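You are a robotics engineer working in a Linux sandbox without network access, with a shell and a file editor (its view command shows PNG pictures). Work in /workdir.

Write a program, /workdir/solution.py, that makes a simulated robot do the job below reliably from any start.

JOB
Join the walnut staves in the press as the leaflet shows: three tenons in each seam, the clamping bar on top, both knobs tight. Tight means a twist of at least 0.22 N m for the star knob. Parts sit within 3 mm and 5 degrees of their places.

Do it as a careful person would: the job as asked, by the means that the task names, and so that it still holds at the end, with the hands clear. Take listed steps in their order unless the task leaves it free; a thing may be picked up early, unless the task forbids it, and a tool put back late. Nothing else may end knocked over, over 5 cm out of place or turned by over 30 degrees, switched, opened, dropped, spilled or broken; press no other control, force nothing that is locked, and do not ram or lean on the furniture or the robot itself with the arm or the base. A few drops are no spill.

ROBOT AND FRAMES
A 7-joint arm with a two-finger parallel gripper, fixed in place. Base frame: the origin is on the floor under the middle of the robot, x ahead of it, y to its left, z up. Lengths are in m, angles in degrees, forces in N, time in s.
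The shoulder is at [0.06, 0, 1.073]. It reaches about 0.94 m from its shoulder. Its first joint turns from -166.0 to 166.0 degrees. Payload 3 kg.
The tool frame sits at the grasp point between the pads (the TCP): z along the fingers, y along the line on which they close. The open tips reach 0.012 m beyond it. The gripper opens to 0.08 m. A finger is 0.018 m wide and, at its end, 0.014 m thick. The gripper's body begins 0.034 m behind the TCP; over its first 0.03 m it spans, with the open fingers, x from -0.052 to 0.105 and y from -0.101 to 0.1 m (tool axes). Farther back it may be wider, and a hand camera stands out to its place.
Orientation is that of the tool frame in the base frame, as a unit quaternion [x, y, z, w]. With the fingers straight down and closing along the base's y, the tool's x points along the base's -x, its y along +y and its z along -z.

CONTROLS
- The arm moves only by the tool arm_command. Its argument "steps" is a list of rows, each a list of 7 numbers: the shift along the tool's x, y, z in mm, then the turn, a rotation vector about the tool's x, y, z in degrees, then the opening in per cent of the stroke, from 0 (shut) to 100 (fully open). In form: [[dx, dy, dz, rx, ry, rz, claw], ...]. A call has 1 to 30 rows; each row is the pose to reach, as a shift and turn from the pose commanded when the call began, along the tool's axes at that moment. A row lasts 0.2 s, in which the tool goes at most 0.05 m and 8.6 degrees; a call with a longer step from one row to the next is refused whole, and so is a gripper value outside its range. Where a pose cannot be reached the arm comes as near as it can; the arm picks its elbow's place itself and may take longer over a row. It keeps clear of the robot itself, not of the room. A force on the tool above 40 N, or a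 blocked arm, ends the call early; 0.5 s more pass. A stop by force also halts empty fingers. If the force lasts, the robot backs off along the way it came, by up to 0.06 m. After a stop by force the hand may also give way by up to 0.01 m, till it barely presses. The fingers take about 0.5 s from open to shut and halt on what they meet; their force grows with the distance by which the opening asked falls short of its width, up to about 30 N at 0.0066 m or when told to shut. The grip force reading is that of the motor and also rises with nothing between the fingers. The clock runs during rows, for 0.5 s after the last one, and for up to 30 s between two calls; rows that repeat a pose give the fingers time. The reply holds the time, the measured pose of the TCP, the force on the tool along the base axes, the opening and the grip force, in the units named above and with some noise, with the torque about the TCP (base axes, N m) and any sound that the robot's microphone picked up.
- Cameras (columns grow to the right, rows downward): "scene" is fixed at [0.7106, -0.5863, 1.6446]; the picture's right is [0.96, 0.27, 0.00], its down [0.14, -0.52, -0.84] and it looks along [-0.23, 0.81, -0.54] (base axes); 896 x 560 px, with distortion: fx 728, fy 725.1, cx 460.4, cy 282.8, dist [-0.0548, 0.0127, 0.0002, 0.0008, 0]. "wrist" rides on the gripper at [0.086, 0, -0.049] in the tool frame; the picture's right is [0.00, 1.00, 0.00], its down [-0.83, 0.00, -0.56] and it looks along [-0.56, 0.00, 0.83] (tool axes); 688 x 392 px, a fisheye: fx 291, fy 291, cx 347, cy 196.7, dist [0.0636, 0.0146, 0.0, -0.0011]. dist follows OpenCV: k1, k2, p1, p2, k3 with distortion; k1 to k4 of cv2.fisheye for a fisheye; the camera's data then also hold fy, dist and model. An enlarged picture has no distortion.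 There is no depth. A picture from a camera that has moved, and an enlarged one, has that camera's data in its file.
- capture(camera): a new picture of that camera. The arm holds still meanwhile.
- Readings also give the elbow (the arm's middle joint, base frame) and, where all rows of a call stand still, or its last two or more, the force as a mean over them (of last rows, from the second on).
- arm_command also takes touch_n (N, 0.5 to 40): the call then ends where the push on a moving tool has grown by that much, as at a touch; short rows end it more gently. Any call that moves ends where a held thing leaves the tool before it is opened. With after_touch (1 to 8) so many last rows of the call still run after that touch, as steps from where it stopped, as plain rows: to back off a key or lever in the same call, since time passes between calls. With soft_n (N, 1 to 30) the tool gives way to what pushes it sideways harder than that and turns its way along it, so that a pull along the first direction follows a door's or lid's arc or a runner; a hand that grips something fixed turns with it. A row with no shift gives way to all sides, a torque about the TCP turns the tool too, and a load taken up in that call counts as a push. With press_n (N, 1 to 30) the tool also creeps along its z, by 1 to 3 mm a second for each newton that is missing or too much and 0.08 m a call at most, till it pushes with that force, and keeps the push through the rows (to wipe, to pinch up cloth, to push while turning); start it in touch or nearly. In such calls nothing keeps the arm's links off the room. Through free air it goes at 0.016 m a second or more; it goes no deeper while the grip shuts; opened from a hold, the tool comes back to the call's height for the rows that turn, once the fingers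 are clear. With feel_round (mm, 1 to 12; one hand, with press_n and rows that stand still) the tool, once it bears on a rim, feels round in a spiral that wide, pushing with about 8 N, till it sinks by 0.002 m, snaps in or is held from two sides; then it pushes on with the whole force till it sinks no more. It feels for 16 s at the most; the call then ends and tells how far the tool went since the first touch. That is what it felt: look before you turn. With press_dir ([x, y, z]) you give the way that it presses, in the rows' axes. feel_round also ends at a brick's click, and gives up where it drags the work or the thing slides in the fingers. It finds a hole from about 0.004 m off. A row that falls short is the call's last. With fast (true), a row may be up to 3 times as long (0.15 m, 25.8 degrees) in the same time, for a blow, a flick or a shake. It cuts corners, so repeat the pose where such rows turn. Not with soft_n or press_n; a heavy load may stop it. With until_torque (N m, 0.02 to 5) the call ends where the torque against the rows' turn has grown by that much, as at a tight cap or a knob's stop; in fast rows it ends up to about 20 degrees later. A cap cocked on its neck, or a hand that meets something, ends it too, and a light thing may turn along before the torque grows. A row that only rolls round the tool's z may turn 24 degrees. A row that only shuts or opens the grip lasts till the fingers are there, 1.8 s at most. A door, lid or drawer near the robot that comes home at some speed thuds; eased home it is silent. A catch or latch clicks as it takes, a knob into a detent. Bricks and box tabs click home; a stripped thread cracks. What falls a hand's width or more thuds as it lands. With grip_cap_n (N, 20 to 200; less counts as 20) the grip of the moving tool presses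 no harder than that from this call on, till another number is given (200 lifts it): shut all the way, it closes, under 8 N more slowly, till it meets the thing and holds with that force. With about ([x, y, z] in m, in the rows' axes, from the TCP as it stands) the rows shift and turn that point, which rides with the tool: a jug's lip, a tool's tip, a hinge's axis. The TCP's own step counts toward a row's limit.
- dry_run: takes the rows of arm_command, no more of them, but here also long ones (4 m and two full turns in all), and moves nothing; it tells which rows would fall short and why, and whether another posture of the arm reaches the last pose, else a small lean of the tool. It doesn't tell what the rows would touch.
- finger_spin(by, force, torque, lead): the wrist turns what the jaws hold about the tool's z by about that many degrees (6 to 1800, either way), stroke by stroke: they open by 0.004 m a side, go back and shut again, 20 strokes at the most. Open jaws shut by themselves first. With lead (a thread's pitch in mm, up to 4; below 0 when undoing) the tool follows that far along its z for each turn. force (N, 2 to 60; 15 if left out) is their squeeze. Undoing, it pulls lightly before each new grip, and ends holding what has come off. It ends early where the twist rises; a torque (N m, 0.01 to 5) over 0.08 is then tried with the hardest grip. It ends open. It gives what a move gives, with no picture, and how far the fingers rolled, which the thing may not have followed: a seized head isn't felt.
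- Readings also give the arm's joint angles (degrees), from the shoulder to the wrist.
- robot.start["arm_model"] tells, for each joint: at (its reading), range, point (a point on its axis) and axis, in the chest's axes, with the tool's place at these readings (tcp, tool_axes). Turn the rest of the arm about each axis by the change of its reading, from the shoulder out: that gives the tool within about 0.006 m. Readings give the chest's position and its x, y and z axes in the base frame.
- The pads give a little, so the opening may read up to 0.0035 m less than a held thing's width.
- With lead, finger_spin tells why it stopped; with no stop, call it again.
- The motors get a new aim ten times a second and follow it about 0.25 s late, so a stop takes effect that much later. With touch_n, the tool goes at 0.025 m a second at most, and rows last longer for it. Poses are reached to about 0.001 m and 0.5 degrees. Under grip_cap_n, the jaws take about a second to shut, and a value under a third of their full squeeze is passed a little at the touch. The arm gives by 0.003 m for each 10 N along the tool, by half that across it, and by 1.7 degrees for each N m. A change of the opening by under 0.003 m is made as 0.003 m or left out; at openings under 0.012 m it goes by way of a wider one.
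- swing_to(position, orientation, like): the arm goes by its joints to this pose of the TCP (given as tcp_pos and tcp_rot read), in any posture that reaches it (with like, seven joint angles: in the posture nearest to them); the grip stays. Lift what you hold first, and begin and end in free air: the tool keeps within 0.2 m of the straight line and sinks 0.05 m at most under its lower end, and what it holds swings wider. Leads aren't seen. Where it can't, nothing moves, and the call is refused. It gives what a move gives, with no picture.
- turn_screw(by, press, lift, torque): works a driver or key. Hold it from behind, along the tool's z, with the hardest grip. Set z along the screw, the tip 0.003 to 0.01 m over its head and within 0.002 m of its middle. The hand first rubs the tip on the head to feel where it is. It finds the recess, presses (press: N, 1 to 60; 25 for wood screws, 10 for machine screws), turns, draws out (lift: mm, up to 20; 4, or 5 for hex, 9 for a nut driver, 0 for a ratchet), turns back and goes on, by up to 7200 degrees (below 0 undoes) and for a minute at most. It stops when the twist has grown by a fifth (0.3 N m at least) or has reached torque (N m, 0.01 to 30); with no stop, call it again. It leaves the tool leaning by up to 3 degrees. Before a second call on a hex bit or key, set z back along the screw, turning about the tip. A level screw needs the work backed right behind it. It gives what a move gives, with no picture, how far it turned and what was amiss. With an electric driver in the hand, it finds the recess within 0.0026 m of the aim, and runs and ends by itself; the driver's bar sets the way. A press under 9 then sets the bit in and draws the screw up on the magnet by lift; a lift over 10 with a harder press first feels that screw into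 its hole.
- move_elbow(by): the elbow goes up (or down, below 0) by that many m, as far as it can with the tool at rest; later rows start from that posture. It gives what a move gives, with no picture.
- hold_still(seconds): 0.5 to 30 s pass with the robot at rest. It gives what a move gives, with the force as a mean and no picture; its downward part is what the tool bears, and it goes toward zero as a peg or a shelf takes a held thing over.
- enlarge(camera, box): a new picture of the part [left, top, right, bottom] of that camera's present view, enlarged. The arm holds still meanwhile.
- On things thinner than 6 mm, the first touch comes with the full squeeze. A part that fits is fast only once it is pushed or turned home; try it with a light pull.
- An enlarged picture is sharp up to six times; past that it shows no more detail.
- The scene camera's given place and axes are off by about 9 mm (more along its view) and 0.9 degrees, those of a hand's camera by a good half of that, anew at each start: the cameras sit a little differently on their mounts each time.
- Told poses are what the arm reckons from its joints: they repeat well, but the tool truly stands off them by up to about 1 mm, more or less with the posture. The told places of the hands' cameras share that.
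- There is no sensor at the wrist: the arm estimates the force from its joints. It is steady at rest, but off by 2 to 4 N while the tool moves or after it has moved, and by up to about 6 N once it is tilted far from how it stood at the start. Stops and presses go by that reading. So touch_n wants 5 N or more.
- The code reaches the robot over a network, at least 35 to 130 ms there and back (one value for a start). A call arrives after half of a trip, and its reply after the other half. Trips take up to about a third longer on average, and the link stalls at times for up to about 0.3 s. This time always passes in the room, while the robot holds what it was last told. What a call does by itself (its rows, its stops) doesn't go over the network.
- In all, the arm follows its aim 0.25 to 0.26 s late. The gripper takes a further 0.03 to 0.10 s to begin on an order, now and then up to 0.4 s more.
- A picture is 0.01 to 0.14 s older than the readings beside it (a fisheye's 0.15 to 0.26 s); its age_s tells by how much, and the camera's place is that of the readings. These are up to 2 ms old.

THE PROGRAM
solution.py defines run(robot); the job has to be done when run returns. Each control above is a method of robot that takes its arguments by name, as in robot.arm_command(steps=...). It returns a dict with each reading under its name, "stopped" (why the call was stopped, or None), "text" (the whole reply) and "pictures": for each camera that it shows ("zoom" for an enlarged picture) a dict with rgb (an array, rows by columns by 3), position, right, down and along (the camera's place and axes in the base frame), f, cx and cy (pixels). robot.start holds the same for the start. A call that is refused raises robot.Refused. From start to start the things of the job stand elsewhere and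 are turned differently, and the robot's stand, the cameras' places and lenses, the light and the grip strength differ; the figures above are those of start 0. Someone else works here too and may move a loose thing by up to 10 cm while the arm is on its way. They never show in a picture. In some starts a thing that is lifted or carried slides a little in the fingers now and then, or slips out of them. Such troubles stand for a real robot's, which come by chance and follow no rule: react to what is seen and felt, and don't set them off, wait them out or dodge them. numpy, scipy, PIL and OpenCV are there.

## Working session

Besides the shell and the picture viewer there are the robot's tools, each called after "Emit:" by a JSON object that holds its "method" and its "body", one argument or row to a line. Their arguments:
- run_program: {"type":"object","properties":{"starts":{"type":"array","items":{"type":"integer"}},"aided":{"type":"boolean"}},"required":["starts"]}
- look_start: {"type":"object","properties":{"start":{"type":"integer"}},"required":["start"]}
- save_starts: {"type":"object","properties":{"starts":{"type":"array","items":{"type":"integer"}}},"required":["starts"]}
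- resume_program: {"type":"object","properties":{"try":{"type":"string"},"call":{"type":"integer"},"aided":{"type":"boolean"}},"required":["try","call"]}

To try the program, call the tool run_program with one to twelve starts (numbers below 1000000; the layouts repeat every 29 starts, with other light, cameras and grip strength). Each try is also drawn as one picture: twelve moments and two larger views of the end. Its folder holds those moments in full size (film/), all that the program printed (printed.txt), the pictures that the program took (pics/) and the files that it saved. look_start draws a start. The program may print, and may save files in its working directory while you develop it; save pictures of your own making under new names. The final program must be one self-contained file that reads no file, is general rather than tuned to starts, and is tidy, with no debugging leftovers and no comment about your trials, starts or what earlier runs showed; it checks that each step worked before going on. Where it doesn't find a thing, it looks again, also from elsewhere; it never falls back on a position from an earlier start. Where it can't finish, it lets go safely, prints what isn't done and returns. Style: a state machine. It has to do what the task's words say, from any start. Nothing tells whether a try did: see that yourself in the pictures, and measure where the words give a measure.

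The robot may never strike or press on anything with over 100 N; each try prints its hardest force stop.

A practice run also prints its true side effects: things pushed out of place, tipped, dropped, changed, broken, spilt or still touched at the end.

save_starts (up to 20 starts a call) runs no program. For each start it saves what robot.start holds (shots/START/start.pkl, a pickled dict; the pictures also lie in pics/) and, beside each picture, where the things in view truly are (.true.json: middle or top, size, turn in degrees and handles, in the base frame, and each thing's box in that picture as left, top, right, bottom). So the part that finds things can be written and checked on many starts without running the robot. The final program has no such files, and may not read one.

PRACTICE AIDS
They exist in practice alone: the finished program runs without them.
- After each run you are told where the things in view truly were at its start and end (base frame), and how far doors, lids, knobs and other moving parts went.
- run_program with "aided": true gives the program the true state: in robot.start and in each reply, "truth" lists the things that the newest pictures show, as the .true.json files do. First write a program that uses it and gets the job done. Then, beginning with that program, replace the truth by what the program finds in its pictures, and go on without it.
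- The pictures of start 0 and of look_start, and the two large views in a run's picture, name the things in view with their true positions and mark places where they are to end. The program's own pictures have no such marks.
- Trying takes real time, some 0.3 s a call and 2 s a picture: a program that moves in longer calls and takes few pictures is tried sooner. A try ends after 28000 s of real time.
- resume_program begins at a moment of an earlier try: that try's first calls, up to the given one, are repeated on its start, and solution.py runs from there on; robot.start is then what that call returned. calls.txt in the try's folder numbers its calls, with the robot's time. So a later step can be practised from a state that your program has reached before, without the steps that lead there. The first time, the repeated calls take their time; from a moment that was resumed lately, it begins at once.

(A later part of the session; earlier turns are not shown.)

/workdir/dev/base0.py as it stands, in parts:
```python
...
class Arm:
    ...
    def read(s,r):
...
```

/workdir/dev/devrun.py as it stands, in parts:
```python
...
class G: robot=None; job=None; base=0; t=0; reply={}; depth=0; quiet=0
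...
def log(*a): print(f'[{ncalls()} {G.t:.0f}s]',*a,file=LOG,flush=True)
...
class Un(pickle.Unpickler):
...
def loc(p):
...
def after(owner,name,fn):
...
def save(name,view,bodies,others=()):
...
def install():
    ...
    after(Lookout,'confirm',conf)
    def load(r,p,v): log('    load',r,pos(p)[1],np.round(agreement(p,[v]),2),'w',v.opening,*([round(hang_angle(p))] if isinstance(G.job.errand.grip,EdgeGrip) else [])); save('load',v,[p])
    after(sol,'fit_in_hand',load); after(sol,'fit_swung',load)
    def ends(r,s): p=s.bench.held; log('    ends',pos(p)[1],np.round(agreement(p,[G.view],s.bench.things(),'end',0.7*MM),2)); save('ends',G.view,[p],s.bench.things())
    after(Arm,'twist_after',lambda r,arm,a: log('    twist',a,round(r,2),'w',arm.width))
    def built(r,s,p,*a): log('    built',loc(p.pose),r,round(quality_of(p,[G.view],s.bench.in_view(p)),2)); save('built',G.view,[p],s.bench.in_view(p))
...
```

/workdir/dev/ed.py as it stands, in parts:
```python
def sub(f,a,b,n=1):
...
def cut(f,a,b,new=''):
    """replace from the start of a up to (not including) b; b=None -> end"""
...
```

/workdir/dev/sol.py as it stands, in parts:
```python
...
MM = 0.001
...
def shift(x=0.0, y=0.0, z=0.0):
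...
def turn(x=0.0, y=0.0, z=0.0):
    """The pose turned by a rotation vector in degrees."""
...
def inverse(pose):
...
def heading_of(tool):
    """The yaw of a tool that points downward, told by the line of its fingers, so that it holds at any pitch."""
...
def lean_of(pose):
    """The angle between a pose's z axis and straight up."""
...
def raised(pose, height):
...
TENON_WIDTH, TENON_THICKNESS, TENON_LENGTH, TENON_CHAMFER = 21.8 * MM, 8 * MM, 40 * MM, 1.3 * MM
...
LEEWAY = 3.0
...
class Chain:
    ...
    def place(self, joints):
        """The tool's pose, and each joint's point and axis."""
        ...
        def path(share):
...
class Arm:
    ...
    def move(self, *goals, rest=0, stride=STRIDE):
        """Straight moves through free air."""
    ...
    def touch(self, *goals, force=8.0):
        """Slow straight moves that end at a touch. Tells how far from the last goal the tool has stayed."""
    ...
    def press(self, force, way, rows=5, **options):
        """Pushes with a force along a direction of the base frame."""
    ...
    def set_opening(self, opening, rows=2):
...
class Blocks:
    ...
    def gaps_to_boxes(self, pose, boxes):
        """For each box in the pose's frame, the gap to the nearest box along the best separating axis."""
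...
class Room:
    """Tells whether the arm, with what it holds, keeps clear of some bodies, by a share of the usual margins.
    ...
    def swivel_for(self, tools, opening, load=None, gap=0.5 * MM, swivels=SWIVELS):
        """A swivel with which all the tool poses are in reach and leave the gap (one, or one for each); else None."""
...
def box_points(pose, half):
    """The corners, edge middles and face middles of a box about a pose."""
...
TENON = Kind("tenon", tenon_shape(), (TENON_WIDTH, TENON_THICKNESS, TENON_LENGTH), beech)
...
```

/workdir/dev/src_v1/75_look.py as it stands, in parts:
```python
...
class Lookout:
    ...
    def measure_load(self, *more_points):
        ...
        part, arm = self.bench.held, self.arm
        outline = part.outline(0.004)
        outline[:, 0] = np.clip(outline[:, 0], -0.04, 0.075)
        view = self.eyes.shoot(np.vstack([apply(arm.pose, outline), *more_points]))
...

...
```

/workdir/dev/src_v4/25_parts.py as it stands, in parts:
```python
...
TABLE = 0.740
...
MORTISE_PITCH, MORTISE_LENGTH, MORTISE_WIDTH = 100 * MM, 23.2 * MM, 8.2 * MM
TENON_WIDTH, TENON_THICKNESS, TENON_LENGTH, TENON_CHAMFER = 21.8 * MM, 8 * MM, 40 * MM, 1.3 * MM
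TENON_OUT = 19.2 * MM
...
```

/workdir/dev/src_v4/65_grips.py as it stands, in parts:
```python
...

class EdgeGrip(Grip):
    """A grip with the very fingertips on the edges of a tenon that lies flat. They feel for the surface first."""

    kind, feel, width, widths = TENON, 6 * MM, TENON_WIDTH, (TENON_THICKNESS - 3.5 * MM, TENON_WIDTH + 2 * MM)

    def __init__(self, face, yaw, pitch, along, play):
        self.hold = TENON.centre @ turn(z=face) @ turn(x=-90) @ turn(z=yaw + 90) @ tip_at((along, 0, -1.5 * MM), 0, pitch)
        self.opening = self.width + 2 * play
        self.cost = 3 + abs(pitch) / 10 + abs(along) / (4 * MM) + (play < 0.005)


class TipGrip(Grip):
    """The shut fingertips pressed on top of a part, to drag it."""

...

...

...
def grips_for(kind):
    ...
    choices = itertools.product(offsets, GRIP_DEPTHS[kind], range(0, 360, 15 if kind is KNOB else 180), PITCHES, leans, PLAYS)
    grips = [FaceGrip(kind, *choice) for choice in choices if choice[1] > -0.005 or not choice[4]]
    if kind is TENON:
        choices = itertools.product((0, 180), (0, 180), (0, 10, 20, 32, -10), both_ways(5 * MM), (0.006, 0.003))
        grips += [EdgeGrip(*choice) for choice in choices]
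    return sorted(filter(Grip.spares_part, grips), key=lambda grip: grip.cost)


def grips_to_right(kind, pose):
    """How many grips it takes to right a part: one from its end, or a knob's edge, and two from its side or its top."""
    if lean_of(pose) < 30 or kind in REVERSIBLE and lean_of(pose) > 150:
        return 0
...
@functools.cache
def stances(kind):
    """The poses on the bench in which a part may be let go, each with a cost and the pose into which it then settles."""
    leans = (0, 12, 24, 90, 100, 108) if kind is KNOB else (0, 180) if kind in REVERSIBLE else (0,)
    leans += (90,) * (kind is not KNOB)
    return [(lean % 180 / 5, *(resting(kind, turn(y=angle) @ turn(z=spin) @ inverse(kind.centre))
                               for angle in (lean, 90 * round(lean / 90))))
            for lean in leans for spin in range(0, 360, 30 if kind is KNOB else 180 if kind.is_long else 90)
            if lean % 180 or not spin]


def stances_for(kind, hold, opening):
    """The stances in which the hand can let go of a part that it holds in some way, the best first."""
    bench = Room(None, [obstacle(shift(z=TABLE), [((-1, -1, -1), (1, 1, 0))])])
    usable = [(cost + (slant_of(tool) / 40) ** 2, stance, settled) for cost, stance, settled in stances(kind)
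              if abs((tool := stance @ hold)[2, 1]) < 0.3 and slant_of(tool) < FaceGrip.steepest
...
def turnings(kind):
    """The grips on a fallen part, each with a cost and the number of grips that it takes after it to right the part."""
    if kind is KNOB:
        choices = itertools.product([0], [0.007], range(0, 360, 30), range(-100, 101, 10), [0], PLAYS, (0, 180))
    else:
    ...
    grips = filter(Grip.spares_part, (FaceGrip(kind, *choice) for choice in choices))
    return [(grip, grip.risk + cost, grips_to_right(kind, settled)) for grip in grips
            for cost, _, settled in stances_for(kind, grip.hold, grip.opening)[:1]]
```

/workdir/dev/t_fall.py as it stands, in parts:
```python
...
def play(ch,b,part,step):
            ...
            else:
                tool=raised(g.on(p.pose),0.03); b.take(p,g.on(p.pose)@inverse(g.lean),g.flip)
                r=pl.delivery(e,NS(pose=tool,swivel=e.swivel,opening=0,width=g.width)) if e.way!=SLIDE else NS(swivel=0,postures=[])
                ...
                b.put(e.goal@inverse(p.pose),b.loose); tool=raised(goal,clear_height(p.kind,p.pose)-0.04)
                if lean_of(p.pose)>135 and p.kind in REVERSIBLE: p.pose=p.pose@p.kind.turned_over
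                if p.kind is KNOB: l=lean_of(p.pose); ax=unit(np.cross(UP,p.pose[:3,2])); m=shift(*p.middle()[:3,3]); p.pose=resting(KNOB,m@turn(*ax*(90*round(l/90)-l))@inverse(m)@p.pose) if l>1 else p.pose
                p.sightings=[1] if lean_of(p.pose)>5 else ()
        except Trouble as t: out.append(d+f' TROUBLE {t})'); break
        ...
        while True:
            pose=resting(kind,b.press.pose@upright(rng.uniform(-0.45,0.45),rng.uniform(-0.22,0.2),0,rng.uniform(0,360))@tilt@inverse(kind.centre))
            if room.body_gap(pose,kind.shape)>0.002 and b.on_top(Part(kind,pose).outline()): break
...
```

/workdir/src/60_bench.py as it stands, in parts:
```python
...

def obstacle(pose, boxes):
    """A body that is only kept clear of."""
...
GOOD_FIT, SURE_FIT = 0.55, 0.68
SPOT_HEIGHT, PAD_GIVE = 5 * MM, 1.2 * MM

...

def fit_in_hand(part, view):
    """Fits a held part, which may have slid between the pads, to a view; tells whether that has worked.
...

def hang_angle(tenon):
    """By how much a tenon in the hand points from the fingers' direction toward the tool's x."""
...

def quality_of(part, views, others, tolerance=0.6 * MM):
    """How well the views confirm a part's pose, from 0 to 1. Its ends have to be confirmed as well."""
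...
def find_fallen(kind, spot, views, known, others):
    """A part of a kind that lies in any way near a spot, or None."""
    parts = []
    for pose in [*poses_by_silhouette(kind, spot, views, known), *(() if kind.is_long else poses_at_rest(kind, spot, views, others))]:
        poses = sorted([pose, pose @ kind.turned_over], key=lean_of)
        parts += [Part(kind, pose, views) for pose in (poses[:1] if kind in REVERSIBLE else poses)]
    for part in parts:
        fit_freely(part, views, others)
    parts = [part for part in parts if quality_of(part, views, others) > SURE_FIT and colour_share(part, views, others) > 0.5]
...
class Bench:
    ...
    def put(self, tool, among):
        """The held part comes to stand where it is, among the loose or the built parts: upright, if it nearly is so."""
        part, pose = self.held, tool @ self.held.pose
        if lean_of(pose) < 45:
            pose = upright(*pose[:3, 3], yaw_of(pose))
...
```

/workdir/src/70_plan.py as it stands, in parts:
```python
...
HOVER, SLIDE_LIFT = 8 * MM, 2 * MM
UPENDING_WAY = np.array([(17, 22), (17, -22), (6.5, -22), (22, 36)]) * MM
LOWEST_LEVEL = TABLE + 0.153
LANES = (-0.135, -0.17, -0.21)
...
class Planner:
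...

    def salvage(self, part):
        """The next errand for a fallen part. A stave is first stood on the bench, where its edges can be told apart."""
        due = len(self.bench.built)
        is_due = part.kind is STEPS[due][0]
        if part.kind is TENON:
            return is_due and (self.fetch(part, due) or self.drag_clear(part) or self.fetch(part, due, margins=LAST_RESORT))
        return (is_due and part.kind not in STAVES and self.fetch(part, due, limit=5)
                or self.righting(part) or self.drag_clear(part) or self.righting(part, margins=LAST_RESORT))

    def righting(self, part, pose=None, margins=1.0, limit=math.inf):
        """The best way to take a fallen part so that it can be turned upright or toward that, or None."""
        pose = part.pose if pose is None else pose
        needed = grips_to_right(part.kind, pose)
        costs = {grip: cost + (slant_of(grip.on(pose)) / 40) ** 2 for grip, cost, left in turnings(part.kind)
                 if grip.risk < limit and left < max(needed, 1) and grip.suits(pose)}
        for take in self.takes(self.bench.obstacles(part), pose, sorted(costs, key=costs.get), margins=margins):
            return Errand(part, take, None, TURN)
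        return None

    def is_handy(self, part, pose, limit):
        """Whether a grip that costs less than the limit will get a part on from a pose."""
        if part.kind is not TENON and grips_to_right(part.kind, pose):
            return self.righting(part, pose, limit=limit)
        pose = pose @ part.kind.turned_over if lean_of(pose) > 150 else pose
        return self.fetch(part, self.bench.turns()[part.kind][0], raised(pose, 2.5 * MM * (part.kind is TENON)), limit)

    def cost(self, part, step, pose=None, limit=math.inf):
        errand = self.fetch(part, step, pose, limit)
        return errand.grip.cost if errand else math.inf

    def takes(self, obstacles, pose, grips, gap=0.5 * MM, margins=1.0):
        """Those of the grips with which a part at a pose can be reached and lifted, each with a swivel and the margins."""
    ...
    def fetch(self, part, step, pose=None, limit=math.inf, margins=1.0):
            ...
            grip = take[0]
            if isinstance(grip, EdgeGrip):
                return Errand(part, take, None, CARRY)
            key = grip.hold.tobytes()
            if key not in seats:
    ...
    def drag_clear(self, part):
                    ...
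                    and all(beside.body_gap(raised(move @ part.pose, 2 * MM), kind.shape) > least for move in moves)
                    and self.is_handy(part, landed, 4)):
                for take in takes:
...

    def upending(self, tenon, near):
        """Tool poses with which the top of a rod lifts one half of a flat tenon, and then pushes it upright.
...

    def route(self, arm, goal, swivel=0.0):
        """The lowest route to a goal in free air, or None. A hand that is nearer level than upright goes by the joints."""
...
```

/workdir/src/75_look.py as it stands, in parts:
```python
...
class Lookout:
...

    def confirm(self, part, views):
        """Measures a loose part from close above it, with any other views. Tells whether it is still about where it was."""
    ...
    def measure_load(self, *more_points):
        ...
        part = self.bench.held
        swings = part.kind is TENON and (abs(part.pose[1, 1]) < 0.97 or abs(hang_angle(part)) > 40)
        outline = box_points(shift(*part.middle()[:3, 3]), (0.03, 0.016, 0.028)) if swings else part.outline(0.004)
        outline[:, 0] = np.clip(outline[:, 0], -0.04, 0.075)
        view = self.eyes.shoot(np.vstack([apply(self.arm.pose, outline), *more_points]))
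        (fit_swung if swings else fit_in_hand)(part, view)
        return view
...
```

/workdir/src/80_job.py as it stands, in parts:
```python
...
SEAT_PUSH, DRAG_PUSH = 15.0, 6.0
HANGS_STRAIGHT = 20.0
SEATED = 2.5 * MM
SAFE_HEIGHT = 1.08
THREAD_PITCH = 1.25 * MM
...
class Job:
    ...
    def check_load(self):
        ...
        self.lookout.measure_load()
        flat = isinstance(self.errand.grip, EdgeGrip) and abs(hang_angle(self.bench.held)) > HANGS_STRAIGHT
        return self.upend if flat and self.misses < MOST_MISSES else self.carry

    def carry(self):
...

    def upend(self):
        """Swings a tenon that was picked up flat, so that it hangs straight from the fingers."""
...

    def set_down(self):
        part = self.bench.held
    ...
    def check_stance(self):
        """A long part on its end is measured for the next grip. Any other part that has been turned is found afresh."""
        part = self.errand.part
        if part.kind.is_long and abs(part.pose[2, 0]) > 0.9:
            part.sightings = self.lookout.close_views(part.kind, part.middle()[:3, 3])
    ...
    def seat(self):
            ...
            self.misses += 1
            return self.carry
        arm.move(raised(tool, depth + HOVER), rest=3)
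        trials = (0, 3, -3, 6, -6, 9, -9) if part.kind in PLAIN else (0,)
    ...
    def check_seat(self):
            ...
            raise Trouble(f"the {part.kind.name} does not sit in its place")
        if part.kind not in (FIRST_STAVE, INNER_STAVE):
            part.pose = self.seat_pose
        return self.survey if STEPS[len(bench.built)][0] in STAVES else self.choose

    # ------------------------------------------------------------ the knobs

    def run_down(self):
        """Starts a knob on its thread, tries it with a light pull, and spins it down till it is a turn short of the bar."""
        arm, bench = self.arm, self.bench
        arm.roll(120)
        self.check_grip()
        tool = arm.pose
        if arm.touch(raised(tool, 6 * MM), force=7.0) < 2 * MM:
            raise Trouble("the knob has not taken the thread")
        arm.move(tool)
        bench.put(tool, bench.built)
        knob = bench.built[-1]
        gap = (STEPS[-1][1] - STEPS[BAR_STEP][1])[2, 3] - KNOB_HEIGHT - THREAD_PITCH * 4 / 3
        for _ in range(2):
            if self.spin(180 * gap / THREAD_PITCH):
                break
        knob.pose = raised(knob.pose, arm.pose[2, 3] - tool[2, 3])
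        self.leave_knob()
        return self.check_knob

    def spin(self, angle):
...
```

```bash
cd /workdir; sed -i 's/TENON_CHAMFER = 21.8 \* MM/TENON_CHAMFER = 21.35 * MM/' src/25_parts.py; ./build.sh; cat > /tmp/s2.py <<'E'
import sys; sys.path.insert(0,'/workdir/dev')
from dbg import *
bench = Room(None, [obstacle(shift(z=TABLE), [((-1, -1, -1), (1, 1, 0))])])
def gaps(tool):
    g=bench.blocks.gaps_to_boxes(tool,np.vstack([hand_blocks(0.035),HAND_EXTRAS])); return np.round([g[0],g[1:-4].min(),*g[-4:]]*np.array(1000),0)
flat=resting(TENON,turn(x=90)@inverse(TENON.centre))
for pitch in (-24,-22,-20,-17,-14,-10,0,32,40,45,50,55):
  for along in (12,16):
    g=EdgeGrip(0,0,pitch,along*MM*(1 if pitch<=0 else -1),0.006)
    res=[]
    for face in (0,180):
        g=EdgeGrip(face,0,pitch,along*MM*(1 if pitch<=0 else -1),0.006); tool=flat@g.hold
        if slant_of(tool)<90: break
    ups=[resting(TENON,turn(y=a)@inverse(TENON.centre))@g.hold for a in (0,180)]; up=min(ups,key=slant_of)
    print(pitch,along,'pick',gaps(tool),'place slant',round(slant_of(up)),gaps(up),'tcp',np.round((inverse(TENON.centre)@g.hold)[:3,3]*1000,1))
E
python3 /tmp/s2.py
```

```text
-24 12 pick [39.  2.  3. 39. 66. 64.] place slant 66 [ 22.  15. 103.  71.  -1.  28.] tcp [ 0.  13.1 -8.7]
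-24 16 pick [39.  2.  3. 39. 66. 64.] place slant 66 [ 26.  19. 107.  75.   3.  32.] tcp [  0.   13.1 -12.7]
-22 12 pick [40.  2.  7. 43. 66. 66.] place slant 68 [ 20.  14. 102.  69.  -3.  25.] tcp [ 0.  13.  -8.2]
-22 16 pick [40.  2.  7. 43. 66. 66.] place slant 68 [ 24.  18. 106.  73.   1.  29.] tcp [  0.   13.  -12.2]
-20 12 pick [41.  2. 10. 46. 66. 68.] place slant 70 [ 19.  14. 101.  67.  -6.  22.] tcp [-0.  12.9 -7.6]
-20 16 pick [41.  2. 10. 46. 66. 68.] place slant 70 [ 23.  18. 105.  71.  -2.  26.] tcp [  0.   12.9 -11.6]
-17 12 pick [43.  2. 16. 51. 65. 70.] place slant 73 [ 16.  14. 100.  64. -10.  17.] tcp [-0.  12.6 -6.9]
-17 16 pick [43.  2. 16. 51. 65. 70.] place slant 73 [ 20.  18. 104.  68.  -6.  21.] tcp [  0.   12.6 -10.9]
-14 12 pick [44.  2. 22. 55. 65. 72.] place slant 76 [ 13.  14.  98.  60. -13.  13.] tcp [-0.  12.3 -6.2]
-14 16 pick [44.  2. 22. 55. 65. 72.] place slant 76 [ 17.  18. 102.  64.  -9.  17.] tcp [  0.   12.3 -10.2]
-10 12 pick [46.  2. 30. 61. 64. 75.] place slant 80 [  9.  13.  96.  55. -18.   7.] tcp [-0.  11.9 -5.2]
-10 16 pick [46.  2. 30. 61. 64. 75.] place slant 80 [ 13.  17. 100.  59. -14.  11.] tcp [ 0.  11.9 -9.2]
0 12 pick [48.  3. 48. 74. 60. 80.] place slant 90 [ -14.   -2. -104.  -72.   28.  -22.] tcp [  0.   10.5 -12. ]
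0 16 pick [48.  3. 48. 74. 60. 80.] place slant 90 [ -18.   -6. -108.  -76.   24.  -26.] tcp [  0.   10.5 -16. ]
32 12 pick [35.  2. 81. 79. 28. 57.] place slant 58 [ 30.  16. -46.  -5.  72.  40.] tcp [-0.  13.4 10.7]
32 16 pick [35.  2. 81. 79. 28. 57.] place slant 58 [ 34.  20. -42.  -1.  76.  44.] tcp [-0.  13.4 14.7]
40 12 pick [29.  2. 86. 76. 19. 48.] place slant 50 [ 38.  17. -31.  10.  77.  52.] tcp [-0.  13.5 12.8]
40 16 pick [29.  2. 86. 76. 19. 48.] place slant 50 [ 42.  21. -27.  14.  81.  56.] tcp [-0.  13.5 16.8]
45 12 pick [26.  2. 88. 74. 12. 42.] place slant 45 [ 43.  19. -21.  20.  80.  59.] tcp [-0.  13.3 14.1]
45 16 pick [26.  2. 88. 74. 12. 42.] place slant 45 [ 47.  23. -17.  24.  84.  63.] tcp [-0.  13.3 18.1]
50 12 pick [22.  2. 90. 71.  6. 36.] place slant 40 [ 47.  20. -11.  30.  83.  66.] tcp [-0.  13.1 15.4]
50 16 pick [22.  2. 90. 71.  6. 36.] place slant 40 [51. 24. -7. 34. 87. 70.] tcp [-0.  13.1 19.4]
55 12 pick [18.  2. 90. 68. -0. 29.] place slant 35 [52. 21.  0. 40. 85. 73.] tcp [-0.  12.8 16.7]
55 16 pick [18.  2. 90. 68. -0. 29.] place slant 35 [56. 25.  4. 44. 89. 77.] tcp [-0.  12.8 20.7]
```

```bash
cd /workdir; cp -r src dev/src_v5; cat > /tmp/e1.py <<'E'
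from ed import *
# --- pivoting goes
cut('src/80_job.py','    def upend(self):','    def set_down(self):','')
sub('src/80_job.py','''        flat = isinstance(self.errand.grip, EdgeGrip) and abs(hang_angle(self.bench.held)) > HANGS_STRAIGHT
        return self.upend if flat and self.misses < MOST_MISSES else self.carry
''','''        return self.carry
''')
sub('src/80_job.py','HANGS_STRAIGHT = 20.0\n','')
cut('src/70_plan.py','    def upending(self','    def route(self','')
sub('src/70_plan.py','UPENDING_WAY = np.array([(17, 22), (17, -22), (6.5, -22), (22, 36)]) * MM\n','')
cut('src/60_bench.py','def hang_angle(','def quality_of(','')
sub('src/60_bench.py','SPOT_HEIGHT, PAD_GIVE = 5 * MM, 1.2 * MM','SPOT_HEIGHT = 5 * MM')
sub('src/75_look.py','''        swings = part.kind is TENON and (abs(part.pose[1, 1]) < 0.97 or abs(hang_angle(part)) > 40)
        outline = box_points(shift(*part.middle()[:3, 3]), (0.03, 0.016, 0.028)) if swings else part.outline(0.004)
''','''        outline = part.outline(0.004)
''')
sub('src/75_look.py','(fit_swung if swings else fit_in_hand)(part, view)','fit_in_hand(part, view)')
# --- edge grips as turnings
cut('src/65_grips.py','class EdgeGrip','class TipGrip','''class EdgeGrip(Grip):
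    """A grip with the very fingertips on the edges of a tenon that lies flat. They feel for the surface first."""

    kind, feel, width, widths = TENON, 6 * MM, TENON_WIDTH, (TENON_THICKNESS - 3.5 * MM, TENON_WIDTH + 2 * MM)

    def __init__(self, face, yaw, pitch, along, play):
        self.hold = TENON.centre @ turn(z=face) @ turn(x=-90) @ turn(z=yaw + 90) @ tip_at((along, 0, -1.5 * MM), 0, pitch)
        self.opening = self.width + 2 * play
        self.risk = self.cost = abs(along) / 0.015 + (play < 0.005)


''')
sub('src/65_grips.py','''    if kind is TENON:
        choices = itertools.product((0, 180), (0, 180), (0, 10, 20, 32, -10), both_ways(5 * MM), (0.006, 0.003))
        grips += [EdgeGrip(*choice) for choice in choices]
''','')
sub('src/65_grips.py','''    grips = [FaceGrip(kind, *choice) for choice in choices if choice[1] > -0.005 or not choice[4]]
''','''    grips = (FaceGrip(kind, *choice) for choice in choices if choice[1] > -0.005 or not choice[4])
''')
cut('src/65_grips.py','    if kind is KNOB:\n        choices = itertools.product([0], [0.007]','    return [(grip, grip.risk + cost','''    if kind is TENON:
        choices = itertools.product((0, 180), (0, 180), (0, 10, 20, 32, -10, -20, -23), both_ways(6 * MM, 15 * MM), PLAYS)
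    elif kind is KNOB:
        choices = itertools.product([0], [0.007], range(0, 360, 30), range(-100, 101, 10), [0], PLAYS, (0, 180))
    else:
        choices = itertools.product(both_ways(0.035, 0.07), GRIP_DEPTHS[kind][:3], (0, 180), PITCHES, both_ways(13, 27),
                                    PLAYS, range(0, 360, 90))
    grips = filter(Grip.spares_part, (EdgeGrip(*choice) if kind is TENON else FaceGrip(kind, *choice) for choice in choices))
''')
cut('src/65_grips.py','def stances(kind):','def stances_for','''def stances(kind):
    """The poses in which a part may be let go, each with a cost and the pose into which it then settles on the bench.

    A tenon stays on its end even if it is let go a little above the bench.
    """
    leans = (0, 12, 24, 90, 100, 108) if kind is KNOB else (0, 90, 180) if kind in REVERSIBLE else (0, 90)
    spins = range(0, 360, 30 if kind is KNOB else 180 if kind.is_long else 90)
    found = [(lean % 180 / 5, *(resting(kind, turn(y=angle) @ turn(z=spin) @ inverse(kind.centre))
                                for angle in (lean, 90 * round(lean / 90))))
             for lean in leans for spin in (spins if lean % 180 else [0])]
    return found + [(1.0, raised(pose, 7 * MM), settled) for cost, pose, settled in found if kind is TENON and not cost]


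''')
cut('src/70_plan.py','    def salvage(self','    def cost(self','''    def salvage(self, part):
        """The next errand for a fallen part.

        A stave is first stood on the bench, where its edges can be told apart. A tenon waits till it is due.
        """
        due = len(self.bench.built)
        is_due = part.kind is STEPS[due][0]
        if part.kind is TENON:
            return is_due and (self.fetch(part, due) or self.righting(part) or self.righting(part, gain=0)
                               or self.drag_clear(part) or self.fetch(part, due, margins=LAST_RESORT)
                               or self.righting(part, margins=LAST_RESORT, gain=0))
        return (is_due and part.kind not in STAVES and self.fetch(part, due, limit=5)
                or self.righting(part) or self.drag_clear(part) or self.righting(part, margins=LAST_RESORT))

    def righting(self, part, pose=None, margins=1.0, limit=math.inf, gain=1):
        """The best way to take a fallen part so that it is then upright, or that many grips nearer to it; or None."""
        pose = part.pose if pose is None else pose
        most = max(grips_to_right(part.kind, pose) - gain, 0)
        costs = {grip: cost + (slant_of(grip.on(pose)) / 40) ** 2 for grip, cost, left in turnings(part.kind)
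                 if grip.risk < limit and left <= most and grip.suits(pose)}
        for take in self.takes(self.bench.obstacles(part), pose, sorted(costs, key=costs.get), margins=margins):
            return Errand(part, take, None, TURN)
        return None

    def is_handy(self, part, pose, limit, gain=1):
        """Whether a grip that costs less than the limit will get a part on from a pose."""
        if grips_to_right(part.kind, pose):
            return self.righting(part, pose, limit=limit, gain=gain)
        return self.fetch(part, self.bench.turns()[part.kind][0], right_way_up(part.kind, pose), limit)

''')
sub('src/70_plan.py','and self.is_handy(part, landed, 4)):','and self.is_handy(part, landed, 4, gain=kind is not TENON)):')
sub('src/70_plan.py','''            if isinstance(grip, EdgeGrip):
                return Errand(part, take, None, CARRY)
''','')
sub('src/60_bench.py','''def obstacle(pose, boxes):''','''def right_way_up(kind, pose):
    """Of two poses that are the same for a reversible part, the more upright one."""
    return pose @ kind.turned_over if kind in REVERSIBLE and lean_of(pose) > 90 else pose


def obstacle(pose, boxes):''')
sub('src/60_bench.py','''        part, pose = self.held, tool @ self.held.pose
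''','''        part, pose = self.held, right_way_up(self.held.kind, tool @ self.held.pose)
''')
cut('src/60_bench.py','    parts = []\n    for pose in [*poses_by_sil','    for part in parts:\n        fit_freely','''    poses = list(poses_by_silhouette(kind, spot, views, known))
    if not kind.is_long:
        poses += poses_at_rest(kind, spot, views, others)
    if kind not in REVERSIBLE:
        poses += [pose @ kind.turned_over for pose in poses]
    parts = [Part(kind, right_way_up(kind, pose), views) for pose in poses]
''')
sub('src/80_job.py','''        """A long part on its end is measured for the next grip. Any other part that has been turned is found afresh."""
        part = self.errand.part
        if part.kind.is_long and abs(part.pose[2, 0]) > 0.9:''','''        """A tenon, or a long part on its end, is measured for the next grip. Any other turned part is found afresh."""
        part = self.errand.part
        if part.kind is TENON or part.kind.is_long and abs(part.pose[2, 0]) > 0.9:''')
# --- truing up
sub('src/80_job.py','''        if part.kind not in (FIRST_STAVE, INNER_STAVE):
            part.pose = self.seat_pose
        return self.survey if STEPS[len(bench.built)][0] in STAVES else self.choose
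''','''        if part.kind not in (FIRST_STAVE, INNER_STAVE):
            part.pose = self.seat_pose
        if part.kind is LAST_STAVE:
            self.lookout.measure_ends(part)
        if part.kind in STAVES and abs(bench.local(part.pose)[0, 3]) > TRUE_ENOUGH and self.misses < MOST_MISSES:
            return self.true_up
        return self.survey if STEPS[len(bench.built)][0] in STAVES else self.choose

    def true_up(self):
        """Takes hold of a seated stave again, and shifts it along the press to its place."""
        arm, bench, stave = self.arm, self.bench, self.bench.built[-1]
        self.misses += 1
        tool, back = stave.pose @ self.errand.grip.hold, shift(*-bench.local(stave.pose)[0, 3] * bench.press.pose[:3, 0])
        swivel = Room(arm.chain, bench.obstacles(stave), leeway=LEEWAY).swivel_for([tool], arm.width, gap=-2 * MM)
        if swivel is not None:
            self.go(raised(tool, LOOK_HEIGHT[stave.kind]), swivel)
            if arm.touch(raised(tool, 0.04), tool) < 2.5 * MM:
                opening = arm.opening
                arm.set_opening(0.0, rows=3)
                arm.touch(back @ arm.pose, force=15.0)
                arm.set_opening(opening, rows=3)
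                self.seat_pose = back @ stave.pose
            arm.move(raised(arm.pose, LOOK_HEIGHT[stave.kind]), rest=3, stride=0.03)
        return self.check_seat
''')
sub('src/80_job.py','SEATED = 2.5 * MM\n','SEATED, TRUE_ENOUGH = 2.5 * MM, 1.8 * MM\n')
sub('src/75_look.py','''    def confirm(self, part, views):''','''    def measure_ends(self, part):
        """Finds where a built part that has no marks on its top lies along its length."""
        trial, views = Part(part.kind, part.pose), self.end_views(part, heading_of(self.arm.pose))
        if views and fit_standing(trial, views, self.bench.in_view(part), doubt=1.5 * MM) > SURE_FIT:
            part.pose = part.pose @ shift((inverse(part.pose) @ trial.pose)[0, 3])

    def confirm(self, part, views):''')
E
PYTHONPATH=dev python3 /tmp/e1.py; ./build.sh; cat dev/ed.py; python3 - <<'E'
import re
s=open('/workdir/dev/devrun.py').read()
s=s.replace(",*([round(hang_angle(p))] if isinstance(G.job.errand.grip,EdgeGrip) else [])",'')
s=s.replace("    after(Arm,'twist_after'","    after(Lookout,'measure_ends',lambda r,s,p: (log('    ends',loc(p.pose)),save('ends',G.view,[p],s.bench.in_view(p))))\n    after(Arm,'twist_after'")
open('/workdir/dev/devrun.py','w').write(s)
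s=open('/workdir/dev/t_fall.py').read()
s=s.replace(",g.flip)",")").replace("                if lean_of(p.pose)>135 and p.kind in REVERSIBLE: p.pose=p.pose@p.kind.turned_over\n","").replace("p.sightings=[1] if lean_of(p.pose)>5 else ()","p.sightings=[1] if lean_of(p.pose)>5 or p.kind is TENON else ()").replace("CASES={","CASES={'t2':(TENON,2,turn(x=90)),'t6':(TENON,6,turn(x=90)),'t10':(TENON,10,turn(x=90)),'tup':(TENON,6,np.eye(4)),")
s=s.replace("rng.uniform(-0.45,0.45),rng.uniform(-0.22,0.2)","*((rng.uniform(-0.2,0.52),rng.uniform(-0.22,0.1)) if kind is TENON else (rng.uniform(-0.45,0.45),rng.uniform(-0.22,0.2)))")
open('/workdir/dev/t_fall.py','w').write(s)
E
(timeout 560 python3 dev/t_fall.py t2,t10 1 10 > /tmp/a.txt 2>&1 & timeout 560 python3 dev/t_fall.py t6,tup 2 10 > /tmp/b.txt 2>&1; wait); cat /tmp/a.txt /tmp/b.txt | sed 's/ten //g; s/ m1.0//g' | cut -c1-230
```

```text
def sub(f,a,b,n=1):
    f='/workdir/'+f; t=open(f).read(); assert a in t,(f,a); assert n==0 or t.count(a)==1,(f,a,t.count(a)); open(f,'w').write(t.replace(a,b))
def cut(f,a,b,new=''):
    """replace from the start of a up to (not including) b; b=None -> end"""
    f='/workdir/'+f; t=open(f).read(); i=t.index(a); j=len(t) if b is None else t.index(b,i+1); open(f,'w').write(t[:i]+new+t[j:])
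t2 28 [-103, -91, -14]l90 gap25 drag(sl0 r7.0 m0.3 [176, -97, -14]l90 2s) turn(sl20 r2.0 sl20 [380, 40, -14]l90 0s) turn(sl20 r1.0 sl70 [440, -170, 29]l0 0s) seat(sl0 r0.0 sl0 [0, 0, 75]l0 0s) ok
t2 9 [149, 94, -14]l90 gap22 seat(sl0 r0.0 sl0 [0, 0, 75]l0 5s) ok
t2 25 [-84, 90, -14]l90 gap20 turn(sl23 r1.0 sl67 [-120, -110, 29]l0 1s) seat(sl0 r0.0 sl0 [0, 0, 75]l0 0s) ok
t2 0 [431, -69, -14]l90 gap47 turn(sl23 r1.0 sl67 [401, -121, 29]l0 1s) seat(sl0 r0.0 sl0 [0, 0, 75]l0 0s) ok
t2 26 [260, 38, -14]l90 gap23 drag(sl0 r7.0 m0.3 [296, 18, -14]l90 1s) turn(sl10 r0.4 sl10 [402, 112, -14]l90 0s) turn(sl23 r1.0 sl67 [502, 108, 29]l0 0s) seat(sl0 r0.0 sl0 [0, 0, 75]l0 0s) ok
t2 10 [353, -152, -14]l90 gap29 turn(sl0 r0.0 sl0 [140, 160, -14]l90 0s) turn(sl23 r1.0 sl67 [-80, 160, 29]l0 0s) seat(sl0 r0.0 sl0 [0, 0, 75]l0 0s) ok
t2 3 [-71, -93, -14]l90 gap21 turn(sl23 r1.0 sl67 [-120, -110, 29]l0 1s) seat(sl0 r0.0 sl0 [0, 0, 75]l0 0s) ok
t2 16 [-11, -85, -14]l90 gap13 turn(sl0 r1.0 sl0 [80, 150, -14]l90 0s) turn(sl20 r1.0 sl70 [80, 160, 29]l0 0s) seat(sl0 r0.0 sl0 [0, 0, 75]l0 0s) ok
t2 21 [-107, -100, -14]l90 gap12 turn(sl0 r0.0 sl0 [0, 150, -14]l90 0s) turn(sl23 r1.0 sl67 [-40, 160, 29]l0 0s) seat(sl0 r0.0 sl0 [0, 0, 75]l0 0s) ok
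t2 6 [405, 12, -14]l90 gap29 turn(sl20 r0.0 sl20 [388, 49, -14]l90 1s) turn(sl23 r1.0 sl67 [435, 64, 29]l0 0s) seat(sl0 r0.0 sl0 [0, 0, 75]l0 0s) ok
t10 13 [358, 33, -14]l90 gap74 turn(sl23 r1.0 sl67 [338, 68, 29]l0 2s) seat(sl0 r0.0 sl0 [0, 0, 187]l0 0s) ok
t10 2 [230, 74, -14]l90 gap21 turn(sl10 r1.0 sl10 [192, 107, -14]l90 0s) turn(sl23 r1.0 sl67 [200, 130, -11]l180 0s) seat(sl0 r0.0 sl0 [0, 0, 187]l0 0s) ok
t10 0 [365, -126, -14]l90 gap101 turn(sl23 r1.0 sl67 [385, -126, 29]l0 0s) seat(sl0 r0.0 sl0 [0, 0, 187]l0 0s) ok
t10 1 [81, 92, -14]l90 gap20 turn(sl32 r0.4 sl32 [115, 141, -14]l90 0s) turn(sl23 r1.0 sl67 [120, 130, 29]l0 1s) seat(sl0 r0.0 sl0 [0, 0, 187]l0 0s) ok
t10 8 [85, 81, -14]l90 gap15 carry(kno sl8 r0.8 sl8 [-280, 70, 5]l0 28s) seat(sl0 r0.0 sl0 [0, 0, 187]l0 14s) ok
t10 27 [512, 23, -14]l90 gap106 turn(sl0 r0.0 sl0 [481, 48, -14]l90 0s) turn(sl23 r1.0 sl67 [425, 73, -11]l180 1s) seat(sl0 r0.0 sl0 [0, 0, 187]l0 0s) ok
t10 3 [262, -98, -14]l90 gap52 turn(sl0 r0.0 sl0 [257, -67, -14]l90 0s) turn(sl23 r1.0 sl67 [292, -81, -11]l180 0s) seat(sl0 r0.0 sl0 [0, 0, 187]l0 0s) ok
t10 11 [163, -215, -14]l90 gap24 turn(sl23 r1.0 sl67 [160, -110, -11]l180 0s) seat(sl0 r0.0 sl0 [0, 0, 187]l0 0s) ok
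t10 5 [500, -129, -14]l90 gap102 turn(sl23 r1.0 sl67 [520, -129, 29]l0 0s) seat(sl0 r0.0 sl0 [0, 0, 187]l0 0s) ok
t10 9 [380, -18, -14]l90 gap16 drag(sl0 r7.0 m0.3 [416, -5, -14]l90 0s) turn(sl20 r1.0 sl70 [360, -18, 29]l0 1s) seat(sl0 r0.0 sl0 [0, 0, 187]l0 0s) ok
t6 17 [497, -1, -14]l90 gap24 turn(sl0 r0.0 sl0 [391, 56, -14]l90 0s) turn(sl23 r1.0 sl67 [-120, -110, 29]l0 1s) seat(sl0 r0.0 sl0 [0, 0, 131]l0 0s) ok
t6 6 [-65, -109, -14]l90 gap4 turn(sl0 r0.0 sl0 [0, 150, -14]l90 0s) turn(sl23 r1.0 sl67 [0, 160, 29]l0 0s) seat(sl0 r0.0 sl0 [0, 0, 131]l0 0s) ok
t6 9 [442, 28, -14]l90 gap63 turn(sl0 r0.0 sl0 [453, 46, -14]l90 0s) turn(sl23 r1.0 sl67 [532, -93, -11]l180 0s) seat(sl0 r0.0 sl0 [0, 0, 131]l0 0s) ok
t6 2 [465, -69, -14]l90 gap12 turn(sl23 r1.0 sl67 [425, -69, -11]l180 4s) seat(sl0 r0.0 sl0 [0, 0, 131]l0 0s) ok
t6 16 [-123, -187, -14]l90 gap5 drag(sl0 r7.0 m0.3 [-121, -202, -14]l90 1s) turn(sl0 r1.0 sl0 [-480, -120, -14]l90 0s) turn(sl23 r1.0 sl67 [-460, -140, -11]l180 0s) seat(sl0 r0.0 sl0 [0, 0, 131]l0 0s) ok
t6 20 [227, 56, -14]l90 gap5 seat(sl0 r0.0 sl0 [0, 0, 131]l0 7s) ok
t6 5 [442, -24, -14]l90 gap22 turn(sl23 r1.0 sl67 [400, -110, -11]l180 0s) seat(sl0 r0.0 sl0 [0, 0, 131]l0 0s) ok
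t6 26 [446, 47, -14]l90 gap20 turn(sl20 r1.0 sl70 [200, -80, 29]l0 0s) seat(sl0 r0.0 sl0 [0, 0, 131]l0 0s) ok
t6 11 [501, -31, -14]l90 gap66 turn(sl0 r0.0 sl0 [509, 7, -14]l90 0s) turn(sl23 r1.0 sl67 [440, -110, -11]l180 0s) seat(sl0 r0.0 sl0 [0, 0, 131]l0 0s) ok
t6 27 [163, 80, -14]l90 gap19 slide(inn sl13 r10.0 sl0 [-46, 135, 38]l0 11s) seat(sl0 r0.0 sl0 [0, 0, 131]l0 9s) ok
tup 1 [-121, -202, 2]l0 gap21 seat(sl0 r0.0 sl0 [0, 0, 131]l0 0s) ok
tup 26 [121, -118, 2]l0 gap9 drag(sl0 r7.0 m0.3 [221, -118, 22]l0 1s) seat(sl0 r0.0 sl0 [0, 0, 131]l0 0s) ok
tup 15 [81, -103, 2]l0 gap26 drag(sl0 r7.0 m0.3 [221, -103, 22]l0 1s) seat(sl8 r0.5 sl8 [0, 0, 131]l0 0s) ok
tup 14 [6, 71, 2]l0 gap15 drag(sl0 r7.0 m0.3 [-15, 148, 22]l0 1s) seat(sl0 r0.0 sl0 [0, 0, 131]l0 0s) ok
tup 27 [424, 34, 2]l0 gap93 seat(sl0 r0.0 sl0 [0, 0, 131]l0 0s) ok
tup 20 [503, -23, 2]l0 gap35 seat(sl0 r0.0 sl0 [0, 0, 131]l0 0s) ok
tup 25 [502, -26, 2]l0 gap23 seat(sl0 r0.0 sl0 [0, 0, 131]l0 0s) ok
tup 4 [-168, 62, 2]l0 gap5 seat(sl0 r0.0 sl0 [0, 0, 131]l0 1s) ok
tup 13 [453, -5, 2]l0 gap40 seat(sl0 r0.0 sl0 [0, 0, 131]l0 0s) ok
tup 12 [-14, -71, 2]l0 gap10 drag(sl0 r7.0 m0.3 [-14, -91, 22]l0 0s) seat(sl3 r1.5 sl0 [0, 0, 131]l0 0s) ok
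```

```bash
cd /workdir && ls && wc -l src/*.py && cat dev/drops.json && cat dev/stub.py && cat dev/mkres.sh && ls runs 2>/dev/null | tail -5
```

```text
build.sh
dev
pics
runs
shots
solution.py
src
start0
view
    19 src/00_head.py
    79 src/10_geometry.py
    97 src/20_shapes.py
   134 src/25_parts.py
   300 src/30_vision.py
   251 src/40_arm.py
    82 src/45_room.py
    42 src/50_eyes.py
   105 src/55_find.py
   370 src/60_bench.py
   159 src/65_grips.py
   327 src/70_plan.py
   295 src/75_look.py
   400 src/80_job.py
  2660 total
{}
import sys; sys.path.insert(0,'/workdir/dev')
def run(robot):
    import devrun; devrun.main(robot,stop=lambda job,name: job.troubles>=12)
#!/bin/bash
# mkres RUN SNAP 'stop expr' ['hook stmts']
cat > /workdir/solution.py <<P
import sys; sys.path.insert(0,'/workdir/dev')
def run(robot):
    import devrun, numpy as np, sol
    def hook(job):
        job.troubles=job.dead_ends=0; job.n0=len(job.bench.built)
        if not hasattr(job.eyes.mount,'grey'): job.eyes.mount.grey=None
        ${4:-pass}
    devrun.main(robot,snap='/workdir/runs/$1/snap/$2.pkl',stop=lambda job,name: $3,hook=hook)
P
028_start128
028_start131
028_start139
028_start142
028_start143
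```

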